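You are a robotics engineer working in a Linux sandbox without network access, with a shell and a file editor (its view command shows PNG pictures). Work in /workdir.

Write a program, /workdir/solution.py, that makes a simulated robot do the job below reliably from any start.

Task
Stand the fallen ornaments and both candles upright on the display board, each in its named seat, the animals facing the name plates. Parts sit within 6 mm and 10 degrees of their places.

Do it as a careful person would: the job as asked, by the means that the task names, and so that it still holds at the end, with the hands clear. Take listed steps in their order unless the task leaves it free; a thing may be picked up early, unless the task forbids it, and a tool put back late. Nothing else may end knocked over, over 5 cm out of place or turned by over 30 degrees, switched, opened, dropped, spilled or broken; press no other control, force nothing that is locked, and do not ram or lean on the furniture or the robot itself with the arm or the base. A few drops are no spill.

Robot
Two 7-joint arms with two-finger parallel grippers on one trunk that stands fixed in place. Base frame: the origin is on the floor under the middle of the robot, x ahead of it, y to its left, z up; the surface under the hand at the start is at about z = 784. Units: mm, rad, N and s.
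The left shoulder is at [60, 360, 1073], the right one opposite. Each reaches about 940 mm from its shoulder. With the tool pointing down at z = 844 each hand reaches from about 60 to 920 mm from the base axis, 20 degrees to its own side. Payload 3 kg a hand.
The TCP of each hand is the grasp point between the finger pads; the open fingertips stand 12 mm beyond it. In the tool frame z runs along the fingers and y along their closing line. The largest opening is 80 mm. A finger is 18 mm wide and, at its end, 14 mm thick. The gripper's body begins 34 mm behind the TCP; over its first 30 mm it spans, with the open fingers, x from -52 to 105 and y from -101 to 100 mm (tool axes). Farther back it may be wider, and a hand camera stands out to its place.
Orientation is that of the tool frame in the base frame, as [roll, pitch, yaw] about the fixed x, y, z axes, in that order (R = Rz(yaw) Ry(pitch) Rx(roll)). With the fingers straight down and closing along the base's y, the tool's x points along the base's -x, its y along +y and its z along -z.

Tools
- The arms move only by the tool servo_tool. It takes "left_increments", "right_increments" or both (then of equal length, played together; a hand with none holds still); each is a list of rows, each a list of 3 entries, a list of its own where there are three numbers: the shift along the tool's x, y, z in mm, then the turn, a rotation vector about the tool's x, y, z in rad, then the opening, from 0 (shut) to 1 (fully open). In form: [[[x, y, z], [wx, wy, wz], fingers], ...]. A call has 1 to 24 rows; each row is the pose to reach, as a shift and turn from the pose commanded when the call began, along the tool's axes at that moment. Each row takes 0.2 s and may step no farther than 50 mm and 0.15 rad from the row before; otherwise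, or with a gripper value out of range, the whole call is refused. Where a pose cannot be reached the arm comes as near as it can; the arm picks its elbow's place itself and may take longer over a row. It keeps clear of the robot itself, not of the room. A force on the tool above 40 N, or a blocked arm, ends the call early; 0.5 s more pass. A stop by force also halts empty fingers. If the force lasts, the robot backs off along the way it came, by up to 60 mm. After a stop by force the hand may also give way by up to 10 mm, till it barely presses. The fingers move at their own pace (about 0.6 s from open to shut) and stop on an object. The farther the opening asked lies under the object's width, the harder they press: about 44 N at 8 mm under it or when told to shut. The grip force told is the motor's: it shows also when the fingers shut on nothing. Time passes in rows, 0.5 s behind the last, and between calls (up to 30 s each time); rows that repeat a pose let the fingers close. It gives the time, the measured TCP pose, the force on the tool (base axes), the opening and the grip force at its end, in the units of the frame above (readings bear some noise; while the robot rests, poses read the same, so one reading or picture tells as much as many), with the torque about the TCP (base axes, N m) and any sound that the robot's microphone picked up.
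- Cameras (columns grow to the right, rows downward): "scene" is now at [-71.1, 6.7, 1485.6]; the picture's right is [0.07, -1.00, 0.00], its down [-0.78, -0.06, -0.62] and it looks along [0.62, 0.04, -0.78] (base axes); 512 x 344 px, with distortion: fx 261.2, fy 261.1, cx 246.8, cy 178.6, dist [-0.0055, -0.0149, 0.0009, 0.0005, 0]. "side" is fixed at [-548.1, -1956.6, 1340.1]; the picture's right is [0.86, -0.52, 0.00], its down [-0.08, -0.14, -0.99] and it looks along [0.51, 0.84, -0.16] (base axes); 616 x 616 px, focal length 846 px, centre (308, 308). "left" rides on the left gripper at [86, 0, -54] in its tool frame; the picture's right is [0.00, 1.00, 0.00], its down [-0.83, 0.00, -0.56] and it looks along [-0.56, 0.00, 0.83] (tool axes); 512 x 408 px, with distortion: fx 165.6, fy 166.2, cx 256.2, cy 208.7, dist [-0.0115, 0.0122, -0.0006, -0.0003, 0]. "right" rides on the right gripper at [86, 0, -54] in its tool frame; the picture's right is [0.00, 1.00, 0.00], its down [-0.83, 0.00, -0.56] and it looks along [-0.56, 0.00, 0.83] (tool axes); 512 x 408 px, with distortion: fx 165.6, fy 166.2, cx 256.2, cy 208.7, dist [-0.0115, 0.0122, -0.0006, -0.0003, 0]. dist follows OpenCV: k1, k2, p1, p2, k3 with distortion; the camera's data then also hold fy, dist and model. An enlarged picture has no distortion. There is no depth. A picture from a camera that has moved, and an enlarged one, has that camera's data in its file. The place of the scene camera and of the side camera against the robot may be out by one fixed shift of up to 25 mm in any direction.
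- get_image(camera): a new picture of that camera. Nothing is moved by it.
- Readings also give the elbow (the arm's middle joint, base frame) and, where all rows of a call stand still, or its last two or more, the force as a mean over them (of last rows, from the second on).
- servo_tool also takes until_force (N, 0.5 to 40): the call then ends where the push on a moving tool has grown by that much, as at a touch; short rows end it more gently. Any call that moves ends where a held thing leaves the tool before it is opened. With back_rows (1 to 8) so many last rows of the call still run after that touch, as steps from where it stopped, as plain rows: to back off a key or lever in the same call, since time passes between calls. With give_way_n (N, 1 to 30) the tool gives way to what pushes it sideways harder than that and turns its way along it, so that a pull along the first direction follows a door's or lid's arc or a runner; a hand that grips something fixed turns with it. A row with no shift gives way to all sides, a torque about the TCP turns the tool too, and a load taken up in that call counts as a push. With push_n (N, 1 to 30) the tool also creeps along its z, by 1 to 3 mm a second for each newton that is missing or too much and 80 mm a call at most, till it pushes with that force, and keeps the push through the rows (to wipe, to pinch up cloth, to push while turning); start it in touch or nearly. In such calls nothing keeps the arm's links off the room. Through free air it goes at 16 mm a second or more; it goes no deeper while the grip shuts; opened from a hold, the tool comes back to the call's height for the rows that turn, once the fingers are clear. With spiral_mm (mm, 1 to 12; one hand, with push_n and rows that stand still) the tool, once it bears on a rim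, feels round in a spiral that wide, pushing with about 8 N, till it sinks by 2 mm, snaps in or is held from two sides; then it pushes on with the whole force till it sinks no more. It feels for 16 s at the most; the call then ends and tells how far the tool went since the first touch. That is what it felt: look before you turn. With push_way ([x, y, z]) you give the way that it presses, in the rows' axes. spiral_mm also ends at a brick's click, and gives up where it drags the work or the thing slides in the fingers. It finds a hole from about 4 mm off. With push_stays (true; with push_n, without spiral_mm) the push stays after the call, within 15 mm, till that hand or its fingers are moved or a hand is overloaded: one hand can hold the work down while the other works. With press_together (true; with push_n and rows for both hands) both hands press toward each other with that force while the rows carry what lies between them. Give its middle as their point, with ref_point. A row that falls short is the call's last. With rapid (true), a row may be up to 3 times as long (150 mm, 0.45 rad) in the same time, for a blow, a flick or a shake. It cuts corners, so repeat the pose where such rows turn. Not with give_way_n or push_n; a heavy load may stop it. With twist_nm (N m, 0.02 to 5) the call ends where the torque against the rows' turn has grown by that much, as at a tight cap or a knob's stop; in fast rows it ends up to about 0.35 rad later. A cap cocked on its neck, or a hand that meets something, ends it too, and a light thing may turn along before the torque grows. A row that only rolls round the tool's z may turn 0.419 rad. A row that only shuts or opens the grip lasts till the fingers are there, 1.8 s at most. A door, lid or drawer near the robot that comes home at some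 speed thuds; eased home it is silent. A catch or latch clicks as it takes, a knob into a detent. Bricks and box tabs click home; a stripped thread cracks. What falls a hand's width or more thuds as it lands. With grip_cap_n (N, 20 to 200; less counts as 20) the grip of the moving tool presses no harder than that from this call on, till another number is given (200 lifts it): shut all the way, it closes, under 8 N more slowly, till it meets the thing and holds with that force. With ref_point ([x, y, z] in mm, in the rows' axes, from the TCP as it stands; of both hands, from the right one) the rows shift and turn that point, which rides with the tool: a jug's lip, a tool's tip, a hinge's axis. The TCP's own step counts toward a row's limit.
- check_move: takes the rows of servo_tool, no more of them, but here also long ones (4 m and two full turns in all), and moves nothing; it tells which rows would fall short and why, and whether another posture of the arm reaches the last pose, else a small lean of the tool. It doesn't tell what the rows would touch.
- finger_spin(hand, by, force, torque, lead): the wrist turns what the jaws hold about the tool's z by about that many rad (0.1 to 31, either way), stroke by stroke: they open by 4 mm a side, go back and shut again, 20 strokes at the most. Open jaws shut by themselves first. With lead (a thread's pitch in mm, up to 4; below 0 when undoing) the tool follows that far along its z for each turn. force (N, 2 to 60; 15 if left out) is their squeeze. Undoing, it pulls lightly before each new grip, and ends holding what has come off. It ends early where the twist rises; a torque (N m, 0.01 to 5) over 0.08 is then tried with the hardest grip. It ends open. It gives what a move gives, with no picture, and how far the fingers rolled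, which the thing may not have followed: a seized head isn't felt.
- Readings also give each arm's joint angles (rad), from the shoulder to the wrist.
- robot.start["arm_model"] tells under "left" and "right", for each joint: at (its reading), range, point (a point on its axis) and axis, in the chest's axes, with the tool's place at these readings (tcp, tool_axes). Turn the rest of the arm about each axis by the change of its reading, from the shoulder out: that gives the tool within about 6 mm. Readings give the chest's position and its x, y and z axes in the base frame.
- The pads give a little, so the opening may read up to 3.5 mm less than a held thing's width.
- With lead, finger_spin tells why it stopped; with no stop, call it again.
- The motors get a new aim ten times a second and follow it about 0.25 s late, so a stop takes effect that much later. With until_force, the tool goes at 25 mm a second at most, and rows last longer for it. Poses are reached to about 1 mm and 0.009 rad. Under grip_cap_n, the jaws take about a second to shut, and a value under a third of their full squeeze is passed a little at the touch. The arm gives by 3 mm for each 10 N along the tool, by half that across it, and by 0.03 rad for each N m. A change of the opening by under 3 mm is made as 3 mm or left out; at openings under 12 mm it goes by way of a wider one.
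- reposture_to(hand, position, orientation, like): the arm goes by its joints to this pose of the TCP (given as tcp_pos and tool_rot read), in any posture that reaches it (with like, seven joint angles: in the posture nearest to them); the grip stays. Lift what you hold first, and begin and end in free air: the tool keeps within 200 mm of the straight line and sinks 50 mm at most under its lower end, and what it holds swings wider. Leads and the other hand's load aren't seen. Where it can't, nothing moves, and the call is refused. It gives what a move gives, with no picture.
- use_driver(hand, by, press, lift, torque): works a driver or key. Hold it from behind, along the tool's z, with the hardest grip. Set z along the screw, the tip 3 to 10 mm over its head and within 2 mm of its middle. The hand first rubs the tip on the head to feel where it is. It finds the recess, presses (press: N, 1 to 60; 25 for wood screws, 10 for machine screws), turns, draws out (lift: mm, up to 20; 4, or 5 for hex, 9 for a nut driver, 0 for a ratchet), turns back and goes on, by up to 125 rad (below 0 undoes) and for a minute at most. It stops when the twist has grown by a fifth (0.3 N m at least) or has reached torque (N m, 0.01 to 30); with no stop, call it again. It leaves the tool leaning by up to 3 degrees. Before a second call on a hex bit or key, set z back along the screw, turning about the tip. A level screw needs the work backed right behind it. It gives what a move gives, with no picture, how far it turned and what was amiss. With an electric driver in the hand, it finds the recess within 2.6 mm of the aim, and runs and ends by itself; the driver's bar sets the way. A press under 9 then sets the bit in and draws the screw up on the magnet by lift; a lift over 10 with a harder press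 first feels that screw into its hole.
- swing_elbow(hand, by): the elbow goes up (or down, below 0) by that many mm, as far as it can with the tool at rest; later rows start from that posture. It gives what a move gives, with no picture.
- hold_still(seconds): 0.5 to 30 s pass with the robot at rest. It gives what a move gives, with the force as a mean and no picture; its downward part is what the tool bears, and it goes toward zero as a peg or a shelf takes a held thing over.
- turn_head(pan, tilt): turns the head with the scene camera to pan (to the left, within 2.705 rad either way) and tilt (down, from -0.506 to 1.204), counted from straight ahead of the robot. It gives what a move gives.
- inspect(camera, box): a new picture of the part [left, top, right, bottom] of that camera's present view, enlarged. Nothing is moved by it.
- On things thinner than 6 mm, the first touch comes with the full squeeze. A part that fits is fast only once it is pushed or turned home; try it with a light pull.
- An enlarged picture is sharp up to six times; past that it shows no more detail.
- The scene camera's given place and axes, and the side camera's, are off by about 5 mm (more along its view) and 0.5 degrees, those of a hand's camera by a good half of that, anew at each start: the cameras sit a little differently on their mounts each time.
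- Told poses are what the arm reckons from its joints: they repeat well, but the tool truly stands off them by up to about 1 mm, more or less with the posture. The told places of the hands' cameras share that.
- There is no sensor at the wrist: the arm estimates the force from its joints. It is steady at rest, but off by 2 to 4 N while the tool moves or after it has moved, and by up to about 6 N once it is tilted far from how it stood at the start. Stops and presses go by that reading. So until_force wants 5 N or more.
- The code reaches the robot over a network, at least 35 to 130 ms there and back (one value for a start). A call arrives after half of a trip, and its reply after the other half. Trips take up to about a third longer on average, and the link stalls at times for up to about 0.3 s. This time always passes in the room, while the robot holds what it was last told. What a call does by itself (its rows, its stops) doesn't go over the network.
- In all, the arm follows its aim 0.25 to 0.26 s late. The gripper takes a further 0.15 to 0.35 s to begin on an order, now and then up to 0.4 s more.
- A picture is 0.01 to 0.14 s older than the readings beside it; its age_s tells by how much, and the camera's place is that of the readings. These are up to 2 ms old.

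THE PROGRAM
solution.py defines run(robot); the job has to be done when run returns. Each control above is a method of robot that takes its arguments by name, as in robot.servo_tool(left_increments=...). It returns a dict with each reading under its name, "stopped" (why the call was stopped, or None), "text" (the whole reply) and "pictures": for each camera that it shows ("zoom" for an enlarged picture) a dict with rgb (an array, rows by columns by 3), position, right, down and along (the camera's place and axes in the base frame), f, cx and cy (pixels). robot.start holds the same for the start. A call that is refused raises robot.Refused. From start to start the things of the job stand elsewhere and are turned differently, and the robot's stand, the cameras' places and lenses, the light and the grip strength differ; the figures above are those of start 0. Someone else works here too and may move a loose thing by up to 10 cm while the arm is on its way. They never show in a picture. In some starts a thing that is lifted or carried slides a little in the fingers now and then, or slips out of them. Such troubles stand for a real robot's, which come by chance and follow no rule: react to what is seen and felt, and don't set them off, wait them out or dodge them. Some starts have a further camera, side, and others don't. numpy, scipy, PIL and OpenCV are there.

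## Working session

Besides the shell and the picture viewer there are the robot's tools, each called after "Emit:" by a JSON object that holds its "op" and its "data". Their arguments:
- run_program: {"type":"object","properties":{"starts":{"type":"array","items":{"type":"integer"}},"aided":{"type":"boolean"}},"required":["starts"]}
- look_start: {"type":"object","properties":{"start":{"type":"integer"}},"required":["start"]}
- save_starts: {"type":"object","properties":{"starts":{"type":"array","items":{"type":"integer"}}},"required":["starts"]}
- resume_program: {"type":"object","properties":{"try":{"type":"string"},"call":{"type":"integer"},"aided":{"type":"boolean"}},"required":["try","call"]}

Start 0 reads:
time_s: 0.0
left_tcp_pos: [289.0, 712.0, 1093.5]
left_tool_rot: [3.141, 0.0, 3.141]
left_contact_force: [0.0, 0.0, 0.0]
left_wrist_torque: [0.0, 0.0, 0.0]
left_width: 80.0
left_gripper_force: 0.0
left_joint angles: [-0.946, -0.407, -0.044, 2.435, -0.019, 1.115, -0.977]
left_elbow: [27.8, 321.9, 1395.9]
right_tcp_pos: [579.4, -329.9, 1093.1]
right_tool_rot: [3.141, -0.002, -3.141]
right_contact_force: [0.0, 0.0, 0.0]
right_wrist_torque: [0.0, 0.0, 0.0]
right_width: 80.0
right_gripper_force: 0.2
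right_joint angles: [0.019, -0.096, 0.037, 2.124, 0.005, 1.115, 0.056]
right_elbow: [112.0, -356.2, 1395.0]
chest position: [0.1, 0.1, 1073.1]
chest axes: [[1.0, -0.0002, 0.0], [0.0002, 1.0, 0.0], [0.0, 0.0, 1.0]]
head pan, tilt: [0.072, 0.901]
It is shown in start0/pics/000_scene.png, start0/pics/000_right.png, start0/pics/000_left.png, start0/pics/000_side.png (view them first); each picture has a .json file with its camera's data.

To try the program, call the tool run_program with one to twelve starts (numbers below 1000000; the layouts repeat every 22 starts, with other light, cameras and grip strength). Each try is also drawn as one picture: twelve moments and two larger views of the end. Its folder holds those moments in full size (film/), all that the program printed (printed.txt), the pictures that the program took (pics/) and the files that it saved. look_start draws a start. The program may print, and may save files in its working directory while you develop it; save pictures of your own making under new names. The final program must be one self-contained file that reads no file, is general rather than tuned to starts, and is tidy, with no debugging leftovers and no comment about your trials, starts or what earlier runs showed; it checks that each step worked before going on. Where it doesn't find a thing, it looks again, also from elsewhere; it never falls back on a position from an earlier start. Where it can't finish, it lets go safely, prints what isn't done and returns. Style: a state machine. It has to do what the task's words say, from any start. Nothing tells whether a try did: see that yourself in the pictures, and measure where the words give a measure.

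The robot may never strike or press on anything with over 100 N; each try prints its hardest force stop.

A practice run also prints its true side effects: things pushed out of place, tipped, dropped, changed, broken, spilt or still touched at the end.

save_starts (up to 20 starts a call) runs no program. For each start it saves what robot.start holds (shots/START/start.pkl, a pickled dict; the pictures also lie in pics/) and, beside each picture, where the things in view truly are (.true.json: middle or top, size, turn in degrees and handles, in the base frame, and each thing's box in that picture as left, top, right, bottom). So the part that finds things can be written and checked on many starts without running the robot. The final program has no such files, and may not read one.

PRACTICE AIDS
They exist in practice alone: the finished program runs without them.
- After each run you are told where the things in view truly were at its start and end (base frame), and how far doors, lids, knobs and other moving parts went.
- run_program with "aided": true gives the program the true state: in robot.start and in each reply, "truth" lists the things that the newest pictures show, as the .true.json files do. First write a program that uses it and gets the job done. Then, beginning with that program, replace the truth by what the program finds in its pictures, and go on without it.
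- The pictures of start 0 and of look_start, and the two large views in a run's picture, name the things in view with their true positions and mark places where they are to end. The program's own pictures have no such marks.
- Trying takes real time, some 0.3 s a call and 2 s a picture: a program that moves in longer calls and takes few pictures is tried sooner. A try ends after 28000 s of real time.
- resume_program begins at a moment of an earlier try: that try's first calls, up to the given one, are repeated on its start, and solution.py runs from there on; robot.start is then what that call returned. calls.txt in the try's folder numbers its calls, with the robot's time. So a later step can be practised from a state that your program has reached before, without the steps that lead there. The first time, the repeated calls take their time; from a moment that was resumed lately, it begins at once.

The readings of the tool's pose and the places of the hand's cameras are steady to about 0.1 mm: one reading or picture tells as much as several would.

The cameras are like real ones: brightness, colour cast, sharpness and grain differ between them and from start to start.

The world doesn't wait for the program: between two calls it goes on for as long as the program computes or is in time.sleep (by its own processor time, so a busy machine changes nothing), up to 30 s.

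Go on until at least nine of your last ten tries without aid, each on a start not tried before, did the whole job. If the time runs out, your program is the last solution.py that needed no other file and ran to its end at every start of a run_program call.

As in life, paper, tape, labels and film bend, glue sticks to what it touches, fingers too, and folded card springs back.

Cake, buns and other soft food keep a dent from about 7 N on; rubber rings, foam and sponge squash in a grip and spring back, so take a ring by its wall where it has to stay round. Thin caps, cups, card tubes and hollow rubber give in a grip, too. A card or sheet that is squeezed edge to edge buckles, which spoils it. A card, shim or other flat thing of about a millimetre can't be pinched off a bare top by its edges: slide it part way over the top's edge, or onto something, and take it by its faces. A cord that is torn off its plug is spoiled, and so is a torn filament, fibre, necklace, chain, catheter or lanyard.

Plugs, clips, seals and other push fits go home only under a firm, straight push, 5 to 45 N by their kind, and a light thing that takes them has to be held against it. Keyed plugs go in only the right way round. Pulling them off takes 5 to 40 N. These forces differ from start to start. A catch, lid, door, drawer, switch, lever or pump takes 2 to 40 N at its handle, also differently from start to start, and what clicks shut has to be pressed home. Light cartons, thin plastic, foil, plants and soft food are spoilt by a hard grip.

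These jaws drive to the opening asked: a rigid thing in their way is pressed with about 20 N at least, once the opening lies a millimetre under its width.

```bash
cd /workdir; ls -laR . | head -60; cat start0/pics/*.json; nproc; free -g; python3 -c "import numpy, scipy, cv2, PIL; print(numpy.__version__, scipy.__version__, cv2.__version__, PIL.__version__)"; python3 --version
```

```text
.:
total 16
drwxr-xr-x  4 agent agent 4096 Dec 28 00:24 .
drwxr-xr-x 22 root  root  4096 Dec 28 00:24 ..
drwxr-xr-x  2 agent agent 4096 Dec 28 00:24 pics
drwxr-xr-x  3 agent agent 4096 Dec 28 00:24 start0

./pics:
total 8
drwxr-xr-x 2 agent agent 4096 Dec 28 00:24 .
drwxr-xr-x 4 agent agent 4096 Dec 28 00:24 ..

./start0:
total 12
drwxr-xr-x 3 agent agent 4096 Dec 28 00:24 .
drwxr-xr-x 4 agent agent 4096 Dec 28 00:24 ..
drwxr-xr-x 2 agent agent 4096 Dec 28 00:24 pics

./start0/pics:
total 1204
drwxr-xr-x 2 agent agent   4096 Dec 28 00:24 .
drwxr-xr-x 3 agent agent   4096 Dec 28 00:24 ..
-rw-r--r-- 1 agent agent    275 Jan  1  1970 000_left.json
-rw-r--r-- 1 agent agent 217708 Jan  1  1970 000_left.png
-rw-r--r-- 1 agent agent    275 Jan  1  1970 000_right.json
-rw-r--r-- 1 agent agent 265811 Jan  1  1970 000_right.png
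-rw-r--r-- 1 agent agent    271 Jan  1  1970 000_scene.json
-rw-r--r-- 1 agent agent 272973 Jan  1  1970 000_scene.png
-rw-r--r-- 1 agent agent    199 Jan  1  1970 000_side.json
-rw-r--r-- 1 agent agent 445987 Jan  1  1970 000_side.png
{"position": [202.5, 712.0, 1147.0], "right": [-0.0013, 1.0, -0.0009], "down": [0.8263, 0.0015, 0.5633], "along": [0.5633, -0.0001, -0.8263], "f": 165.6, "cx": 256.2, "cy": 208.7, "fy": 166.2, "dist": [-0.0115, 0.0122, -0.0006, -0.0003, 0], "model": "radial", "age_s": 0.082}{"position": [493.7, -330.5, 1148.6], "right": [-0.0006, 1.0, -0.0001], "down": [0.8272, 0.0005, 0.5618], "along": [0.5618, 0.0002, -0.8272], "f": 165.6, "cx": 256.2, "cy": 208.7, "fy": 166.2, "dist": [-0.0115, 0.0122, -0.0006, -0.0003, 0], "model": "radial", "age_s": 0.105}{"position": [-71.1, 6.7, 1485.6], "right": [0.072, -0.9974, 0.0], "down": [-0.7821, -0.0564, -0.6206], "along": [0.619, 0.0447, -0.7842], "f": 261.2, "cx": 246.8, "cy": 178.6, "fy": 261.1, "dist": [-0.0055, -0.0149, 0.0009, 0.0005, 0], "model": "radial", "age_s": 0.087}{"position": [-548.1, -1956.6, 1340.1], "right": [0.8562, -0.5167, 0.0], "down": [-0.0849, -0.1406, -0.9864], "along": [0.5097, 0.8445, -0.1642], "f": 846.2, "cx": 308.0, "cy": 308.0, "age_s": 0.085}2
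               total        used        free      shared  buff/cache   available
Mem:               3           0           3           0           0           3
Swap:              0           0           0
2.3.5 1.16.1 4.12.0 12.3.0
Python 3.13.15
```

View /workdir/start0/pics/000_scene.png

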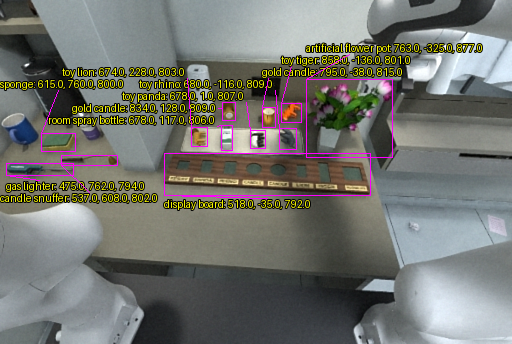

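View /workdir/start0/pics/000_right.png

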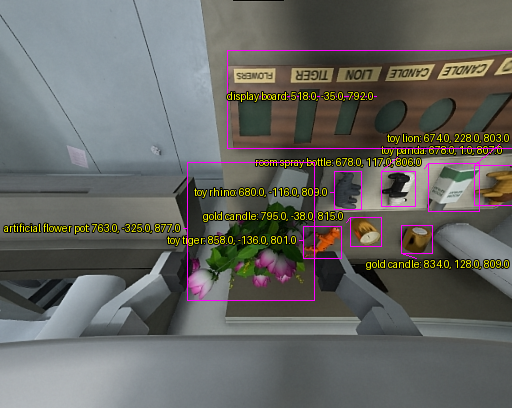

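View /workdir/start0/pics/000_left.png

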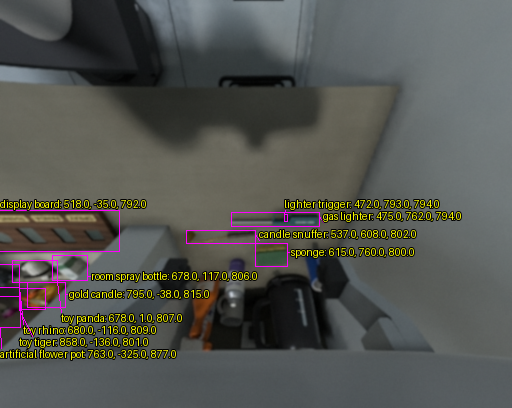

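View /workdir/start0/pics/000_side.png

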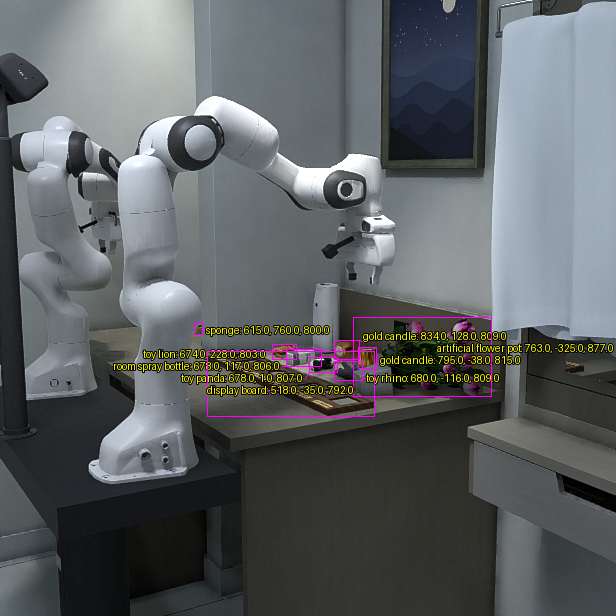

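Emit:
{"op": "save_starts", "data": {"starts": [0,1,2,3,4,5,6,7,8,9,10,11,12,13,14,15,16,17,18,19]}}

```text
shots/0: start.pkl, pics/000_scene.true.json, pics/000_right.true.json, pics/000_left.true.json, pics/000_side.true.json
shots/1: start.pkl, pics/000_scene.true.json, pics/000_right.true.json, pics/000_left.true.json, pics/000_side.true.json
shots/2: start.pkl, pics/000_scene.true.json, pics/000_right.true.json, pics/000_left.true.json, pics/000_side.true.json
shots/3: start.pkl, pics/000_scene.true.json, pics/000_right.true.json, pics/000_left.true.json, pics/000_side.true.json
shots/4: start.pkl, pics/000_scene.true.json, pics/000_right.true.json, pics/000_left.true.json, pics/000_side.true.json
shots/5: start.pkl, pics/000_scene.true.json, pics/000_right.true.json, pics/000_left.true.json, pics/000_side.true.json
shots/6: start.pkl, pics/000_scene.true.json, pics/000_right.true.json, pics/000_left.true.json, pics/000_side.true.json
shots/7: start.pkl, pics/000_scene.true.json, pics/000_right.true.json, pics/000_left.true.json, pics/000_side.true.json
shots/8: start.pkl, pics/000_scene.true.json, pics/000_right.true.json, pics/000_left.true.json, pics/000_side.true.json
shots/9: start.pkl, pics/000_scene.true.json, pics/000_right.true.json, pics/000_left.true.json, pics/000_side.true.json
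shots/10: start.pkl, pics/000_scene.true.json, pics/000_right.true.json, pics/000_left.true.json, pics/000_side.true.json
shots/11: start.pkl, pics/000_scene.true.json, pics/000_right.true.json, pics/000_left.true.json, pics/000_side.true.json
shots/12: start.pkl, pics/000_scene.true.json, pics/000_right.true.json, pics/000_left.true.json, pics/000_side.true.json
shots/13: start.pkl, pics/000_scene.true.json, pics/000_right.true.json, pics/000_left.true.json, pics/000_side.true.json
shots/14: start.pkl, pics/000_scene.true.json, pics/000_right.true.json, pics/000_left.true.json, pics/000_side.true.json
shots/15: start.pkl, pics/000_scene.true.json, pics/000_right.true.json, pics/000_left.true.json, pics/000_side.true.json
shots/16: start.pkl, pics/000_scene.true.json, pics/000_right.true.json, pics/000_left.true.json, pics/000_side.true.json
shots/17: start.pkl, pics/000_scene.true.json, pics/000_right.true.json, pics/000_left.true.json, pics/000_side.true.json
shots/18: start.pkl, pics/000_scene.true.json, pics/000_right.true.json, pics/000_left.true.json, pics/000_side.true.json
shots/19: start.pkl, pics/000_scene.true.json, pics/000_right.true.json, pics/000_left.true.json, pics/000_side.true.json
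```

Emit:
{"op": "look_start", "data": {"start": 1}}

```text
time_s: 0.0
left_tcp_pos: [232.3, 743.2, 1027.1]
left_tool_rot: [-3.142, 0.0, 3.142]
left_contact_force: [0.0, 0.0, 0.0]
left_wrist_torque: [0.0, 0.0, 0.0]
left_width: 79.9
left_gripper_force: 0.0
left_joint angles: [-1.121, -0.332, -0.028, 2.545, -0.01, 0.927, -1.14]
left_elbow: [47.0, 338.7, 1399.1]
right_tcp_pos: [541.7, -150.9, 1077.6]
right_tool_rot: [-3.142, 0.0, -3.142]
right_contact_force: [0.0, 0.0, 0.0]
right_wrist_torque: [0.0, 0.0, 0.0]
right_width: 79.9
right_gripper_force: 0.0
right_joint angles: [0.323, -0.072, 0.084, 2.136, 0.007, 1.077, 0.405]
right_elbow: [114.1, -335.0, 1394.1]
chest position: [-0.1, 0.1, 1073.1]
chest axes: [[1.0, -0.0002, 0.0], [0.0002, 1.0, 0.0], [0.0, 0.0, 1.0]]
head pan, tilt: [0.138, 0.881]
pictures: runs/002_start1/pics/000_scene.png, runs/002_start1/pics/000_right.png, runs/002_start1/pics/000_left.png, runs/002_start1/pics/000_side.png
```

```bash
cd /workdir; ls -R shots/0 runs; cat shots/0/pics/000_scene.true.json; echo; cat shots/0/pics/000_right.true.json; python3 -c "
import pickle
d=pickle.load(open('shots/0/start.pkl','rb'))
for k,v in d.items():
    if k=='pictures':
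        for c,p in v.items(): print(c,{a:(b if a!='rgb' else b.shape) for a,b in p.items()})
    else: print(k,':',v)
"
```

```text
runs:
002_start1

runs/002_start1:
pics

runs/002_start1/pics:
000_left.json
000_left.png
000_right.json
000_right.png
000_scene.json
000_scene.png
000_side.json
000_side.png

shots/0:
pics
start.pkl

shots/0/pics:
000_left.json
000_left.png
000_left.true.json
000_right.json
000_right.png
000_right.true.json
000_scene.json
000_scene.png
000_scene.true.json
000_side.json
000_side.png
000_side.true.json
{"time_s": 0.0, "things": [{"name": "room spray bottle", "centre": [678.0, 117.0, 806.0], "size": [36.0, 36.0, 108.0], "yaw": -84.0, "tilt": 90, "foot_top_z": [788.0, 824.0], "box": [221, 125, 232, 150]}, {"name": "toy panda", "centre": [678.0, 1.0, 807.0], "size": [89.0, 36.0, 57.0], "yaw": -1.0, "tilt": 103, "foot_top_z": [780.0, 833.0], "box": [250, 130, 265, 148]}, {"name": "toy rhino", "centre": [680.0, -116.0, 809.0], "size": [103.0, 40.0, 55.0], "yaw": -170.0, "tilt": 119, "foot_top_z": [772.0, 845.0], "box": [279, 128, 296, 149]}, {"name": "gold candle", "centre": [834.0, 128.0, 809.0], "size": [51.0, 51.0, 62.0], "yaw": -79.0, "tilt": 89, "foot_top_z": [780.0, 837.0], "box": [222, 102, 235, 120]}, {"name": "gold candle", "centre": [795.0, -38.0, 815.0], "size": [51.0, 51.0, 62.0], "yaw": -87.0, "tilt": 0, "foot_top_z": [784.0, 846.0], "box": [262, 107, 275, 127]}, {"name": "toy lion", "centre": [674.0, 228.0, 803.0], "size": [102.0, 34.0, 62.0], "yaw": 7.0, "tilt": 85, "foot_top_z": [783.0, 824.0], "box": [191, 127, 207, 146]}, {"name": "toy tiger", "centre": [858.0, -136.0, 801.0], "size": [140.0, 35.0, 60.0], "yaw": 158.0, "tilt": 87, "foot_top_z": [782.0, 820.0], "box": [281, 103, 301, 122]}, {"name": "artificial flower pot", "centre":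 [763.0, -325.0, 877.0], "size": [278.0, 215.0, 326.0], "yaw": -104.0, "tilt": 84, "foot_top_z": [752.0, 1001.0], "box": [306, 79, 392, 157]}, {"name": "lighter trigger", "centre": [472.0, 793.0, 794.0], "handles": [[472.0, 789.0, 794.0]], "moves": "slides", "axis": [0.0, 1.0, 0.0], "now": -0.0, "shut_open": [0.0, 7.0]}, {"name": "gas lighter", "centre": [475.0, 762.0, 794.0], "size": [235.0, 43.0, 20.0], "yaw": -90.0, "tilt": 0, "foot_top_z": [784.0, 804.0], "box": [6, 163, 73, 175]}, {"name": "candle snuffer", "centre": [537.0, 608.0, 802.0], "size": [204.0, 27.0, 36.0], "yaw": -88.0, "tilt": 0, "foot_top_z": [784.0, 820.0], "box": [61, 155, 117, 165]}, {"name": "display board", "centre": [518.0, -35.0, 792.0], "size": [680.0, 130.0, 17.0], "yaw": -90.0, "tilt": 0, "foot_top_z": [784.0, 801.0], "box": [164, 153, 370, 195]}, {"name": "sponge", "centre": [615.0, 760.0, 800.0], "corners": [[651.0, 720.0, 787.0], [639.0, 808.0, 787.0], [579.0, 800.0, 801.0], [592.0, 711.0, 813.0]], "top_z": 816.0, "box": [41, 133, 75, 151]}]}
{"time_s": 0.0, "things": [{"name": "room spray bottle", "centre": [678.0, 117.0, 806.0], "size": [36.0, 36.0, 108.0], "yaw": -84.0, "tilt": 90, "foot_top_z": [788.0, 824.0], "box": [428, 163, 479, 211]}, {"name": "toy panda", "centre": [678.0, 1.0, 807.0], "size": [89.0, 36.0, 57.0], "yaw": -1.0, "tilt": 103, "foot_top_z": [780.0, 833.0], "box": [381, 171, 415, 206]}, {"name": "toy rhino", "centre": [680.0, -116.0, 809.0], "size": [103.0, 40.0, 55.0], "yaw": -170.0, "tilt": 119, "foot_top_z": [772.0, 845.0], "box": [334, 171, 361, 209]}, {"name": "gold candle", "centre": [834.0, 128.0, 809.0], "size": [51.0, 51.0, 62.0], "yaw": -79.0, "tilt": 89, "foot_top_z": [780.0, 837.0], "box": [401, 225, 432, 253]}, {"name": "gold candle", "centre": [795.0, -38.0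, 815.0], "size": [51.0, 51.0, 62.0], "yaw": -87.0, "tilt": 0, "foot_top_z": [784.0, 846.0], "box": [350, 217, 381, 246]}, {"name": "toy lion", "centre": [674.0, 228.0, 803.0], "size": [102.0, 34.0, 62.0], "yaw": 7.0, "tilt": 85, "foot_top_z": [783.0, 824.0], "box": [474, 165, 524, 205]}, {"name": "toy tiger", "centre": [858.0, -136.0, 801.0], "size": [140.0, 35.0, 60.0], "yaw": 158.0, "tilt": 87, "foot_top_z": [782.0, 820.0], "box": [303, 226, 341, 258]}, {"name": "artificial flower pot", "centre": [763.0, -325.0, 877.0], "size": [278.0, 215.0, 326.0], "yaw": -104.0, "tilt": 84, "foot_top_z": [752.0, 1001.0], "box": [187, 162, 314, 300]}, {"name": "lighter trigger", "centre": [472.0, 793.0, 794.0], "handles": [[472.0, 789.0, 794.0]], "moves": "slides", "axis": [0.0, 1.0, 0.0], "now": -0.0, "shut_open": [0.0, 7.0]}, {"name": "gas lighter", "centre": [475.0, 762.0, 794.0], "size": [235.0, 43.0, 20.0], "yaw": -90.0, "tilt": 0, "foot_top_z": [784.0, 804.0]}, {"name": "candle snuffer", "centre": [537.0, 608.0, 802.0], "size": [204.0, 27.0, 36.0], "yaw": -88.0, "tilt": 0, "foot_top_z": [784.0, 820.0]}, {"name": "display board", "centre": [518.0, -35.0, 792.0], "size": [680.0, 130.0, 17.0], "yaw": -90.0, "tilt": 0, "foot_top_z": [784.0, 801.0], "box": [227, 50, 534, 148]}, {"name": "sponge", "centre": [615.0, 760.0, 800.0], "corners": [[651.0, 720.0, 787.0], [639.0, 808.0, 787.0], [579.0, 800.0, 801.0], [592.0, 711.0, 813.0]], "top_z": 816.0}]}stopped : None
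text : time_s: 0.0
left_tcp_pos: [289.0, 712.0, 1093.5]
left_tool_rot: [3.141, 0.0, 3.141]
left_contact_force: [0.0, 0.0, 0.0]
left_wrist_torque: [0.0, 0.0, 0.0]
left_width: 80.0
left_gripper_force: 0.0
left_joint angles: [-0.946, -0.407, -0.044, 2.435, -0.019, 1.115, -0.977]
left_elbow: [27.8, 321.9, 1395.9]
right_tcp_pos: [579.4, -329.9, 1093.1]
right_tool_rot: [3.141, -0.002, -3.141]
right_contact_force: [0.0, 0.0, 0.0]
right_wrist_torque: [0.0, 0.0, 0.0]
right_width: 80.0
right_gripper_force: 0.2
right_joint angles: [0.019, -0.096, 0.037, 2.124, 0.005, 1.115, 0.056]
right_elbow: [112.0, -356.2, 1395.0]
chest position: [0.1, 0.1, 1073.1]
chest axes: [[1.0, -0.0002, 0.0], [0.0002, 1.0, 0.0], [0.0, 0.0, 1.0]]
head pan, tilt: [0.072, 0.901]
time_s : 0.0
left_tcp_pos : [289.0, 712.0, 1093.5]
left_tool_rot : [3.141, 0.0, 3.141]
left_contact_force : [0.0, 0.0, 0.0]
left_wrist_torque : [0.0, 0.0, 0.0]
left_width : 80.0
left_gripper_force : 0.0
left_joint angles : [-0.946, -0.407, -0.044, 2.435, -0.019, 1.115, -0.977]
left_elbow : [27.8, 321.9, 1395.9]
right_tcp_pos : [579.4, -329.9, 1093.1]
right_tool_rot : [3.141, -0.002, -3.141]
right_contact_force : [0.0, 0.0, 0.0]
right_wrist_torque : [0.0, 0.0, 0.0]
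right_width : 80.0
right_gripper_force : 0.2
right_joint angles : [0.019, -0.096, 0.037, 2.124, 0.005, 1.115, 0.056]
right_elbow : [112.0, -356.2, 1395.0]
chest position : [0.1, 0.1, 1073.1]
chest axes : [[1.0, -0.0002, 0.0], [0.0002, 1.0, 0.0], [0.0, 0.0, 1.0]]
head pan, tilt : [0.072, 0.901]
scene {'position': array([ -71.1,    6.7, 1485.6]), 'right': array([ 0.072 , -0.9974,  0.    ]), 'down': array([-0.7821, -0.0564, -0.6206]), 'along': array([ 0.619 ,  0.0447, -0.7842]), 'f': 261.2, 'cx': 246.8, 'cy': 178.6, 'fy': 261.1, 'dist': array([-0.0055, -0.0149,  0.0009,  0.0005,  0.    ]), 'model': 'radial', 'age_s': 0.087, 'rgb': (344, 512, 3)}
right {'position': array([ 493.7, -330.5, 1148.6]), 'right': array([-6.e-04,  1.e+00, -1.e-04]), 'down': array([8.272e-01, 5.000e-04, 5.618e-01]), 'along': array([ 5.618e-01,  2.000e-04, -8.272e-01]), 'f': 165.6, 'cx': 256.2, 'cy': 208.7, 'fy': 166.2, 'dist': array([-0.0115,  0.0122, -0.0006, -0.0003,  0.    ]), 'model': 'radial', 'age_s': 0.105, 'rgb': (408, 512, 3)}
left {'position': array([ 202.5,  712. , 1147. ]), 'right': array([-1.3e-03,  1.0e+00, -9.0e-04]), 'down': array([0.8263, 0.0015, 0.5633]), 'along': array([ 5.633e-01, -1.000e-04, -8.263e-01]), 'f': 165.6, 'cx': 256.2, 'cy': 208.7, 'fy': 166.2, 'dist': array([-0.0115,  0.0122, -0.0006, -0.0003,  0.    ]), 'model': 'radial', 'age_s': 0.082, 'rgb': (408, 512, 3)}
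side {'position': array([ -548.1, -1956.6,  1340.1]), 'right': array([ 0.8562, -0.5167,  0.    ]), 'down': array([-0.0849, -0.1406, -0.9864]), 'along': array([ 0.5097,  0.8445, -0.1642]), 'f': 846.2, 'cx': 308.0, 'cy': 308.0, 'age_s': 0.085, 'rgb': (616, 616, 3)}
arm_model : {'left': {'at': [-0.94579, -0.40684, -0.04416, 2.43404, -0.01955, 1.11457, -0.97756], 'range': [[-2.86234, 2.86234], [-1.72788, 1.72788], [-2.86234, 2.86234], [0.10472, 3.03687], [-2.86234, 2.86234], [-0.57596, 3.12414], [-3.64774, 2.07694]], 'point': [[60.0, 360.0, 0.0], [60.0, 360.0, 0.0], [-13.1, 258.6, 290.2], [28.2, 322.1, 322.8], [239.8, 639.0, 227.5], [239.8, 639.0, 227.5], [288.9, 711.9, 120.5]], 'axis': [[0.0, 0.0, -1.0], [-0.811, 0.585, 0.0], [0.2315, 0.3209, -0.9184], [-0.8339, 0.5516, -0.0175], [-0.5015, -0.7443, 0.441], [-0.8293, 0.5588, 0.0], [0.0003, 0.0003, 1.0]], 'slides': [False, False, False, False, False, False, False], 'tcp': [288.9, 711.9, 20.5], 'tool_axes': [[-1.0, -0.0003, 0.0003], [-0.0003, 1.0, -0.0003], [-0.0003, -0.0003, -1.0]]}, 'right': {'at': [0.01972, -0.09599, 0.03718, 2.12337, 0.00436, 1.11596, 0.05498], 'range': [[-2.86234, 2.86234], [-1.72788, 1.72788], [-2.86234, 2.86234], [0.10472, 3.03687], [-2.86234, 2.86234], [-0.57596, 3.12414], [-3.64774, 2.07694]], 'point': [[60.0, -360.0, 0.0], [60.0, -360.0, 0.0], [29.7, -360.6, 314.5], [111.7, -355.9, 322.4], [492.2, -334.7, 227.1], [492.2, -334.7, 227.1], [579.8, -329.8, 120.0]], 'axis': [[0.0, 0.0, 1.0], [-0.0197, 0.9998, 0.0], [-0.0958, -0.0019, 0.9954], [-0.0566, 0.9984, -0.0036], [0.8962, 0.0493, -0.441], [-0.0547, 0.9985, 0.0004], [-0.0019, 0.0003, -1.0]], 'slides': [False, False, False, False, False, False, False], 'tcp': [579.6, -329.8, 20.0], 'tool_axes': [[-1.0, 0.0003, 0.0019], [0.0003, 1.0, 0.0003], [-0.0019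, 0.0003, -1.0]]}}
```

Emit:
{"op": "save_starts", "data": {"starts": [20,21,22,23,24,25,26,27,28,29,30,31,32,33,34,35,36,37,38,39]}}

```text
shots/20: start.pkl, pics/000_scene.true.json, pics/000_right.true.json, pics/000_left.true.json, pics/000_side.true.json
shots/21: start.pkl, pics/000_scene.true.json, pics/000_right.true.json, pics/000_left.true.json, pics/000_side.true.json
shots/22: start.pkl, pics/000_scene.true.json, pics/000_right.true.json, pics/000_left.true.json, pics/000_side.true.json
shots/23: start.pkl, pics/000_scene.true.json, pics/000_right.true.json, pics/000_left.true.json, pics/000_side.true.json
shots/24: start.pkl, pics/000_scene.true.json, pics/000_right.true.json, pics/000_left.true.json, pics/000_side.true.json
shots/25: start.pkl, pics/000_scene.true.json, pics/000_right.true.json, pics/000_left.true.json, pics/000_side.true.json
shots/26: start.pkl, pics/000_scene.true.json, pics/000_right.true.json, pics/000_left.true.json, pics/000_side.true.json
shots/27: start.pkl, pics/000_scene.true.json, pics/000_right.true.json, pics/000_left.true.json, pics/000_side.true.json
shots/28: start.pkl, pics/000_scene.true.json, pics/000_right.true.json, pics/000_left.true.json, pics/000_side.true.json
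shots/29: start.pkl, pics/000_scene.true.json, pics/000_right.true.json, pics/000_left.true.json, pics/000_side.true.json
shots/30: start.pkl, pics/000_scene.true.json, pics/000_right.true.json, pics/000_left.true.json, pics/000_side.true.json
shots/31: start.pkl, pics/000_scene.true.json, pics/000_right.true.json, pics/000_left.true.json, pics/000_side.true.json
shots/32: start.pkl, pics/000_scene.true.json, pics/000_right.true.json, pics/000_left.true.json, pics/000_side.true.json
shots/33: start.pkl, pics/000_scene.true.json, pics/000_right.true.json, pics/000_left.true.json, pics/000_side.true.json
shots/34: start.pkl, pics/000_scene.true.json, pics/000_right.true.json, pics/000_left.true.json, pics/000_side.true.json
shots/35: start.pkl, pics/000_scene.true.json, pics/000_right.true.json, pics/000_left.true.json, pics/000_side.true.json
shots/36: start.pkl, pics/000_scene.true.json, pics/000_right.true.json, pics/000_left.true.json, pics/000_side.true.json
shots/37: start.pkl, pics/000_scene.true.json, pics/000_right.true.json, pics/000_left.true.json, pics/000_side.true.json
shots/38: start.pkl, pics/000_scene.true.json, pics/000_right.true.json, pics/000_left.true.json, pics/000_side.true.json
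shots/39: start.pkl, pics/000_scene.true.json, pics/000_right.true.json, pics/000_left.true.json, pics/000_side.true.json
```

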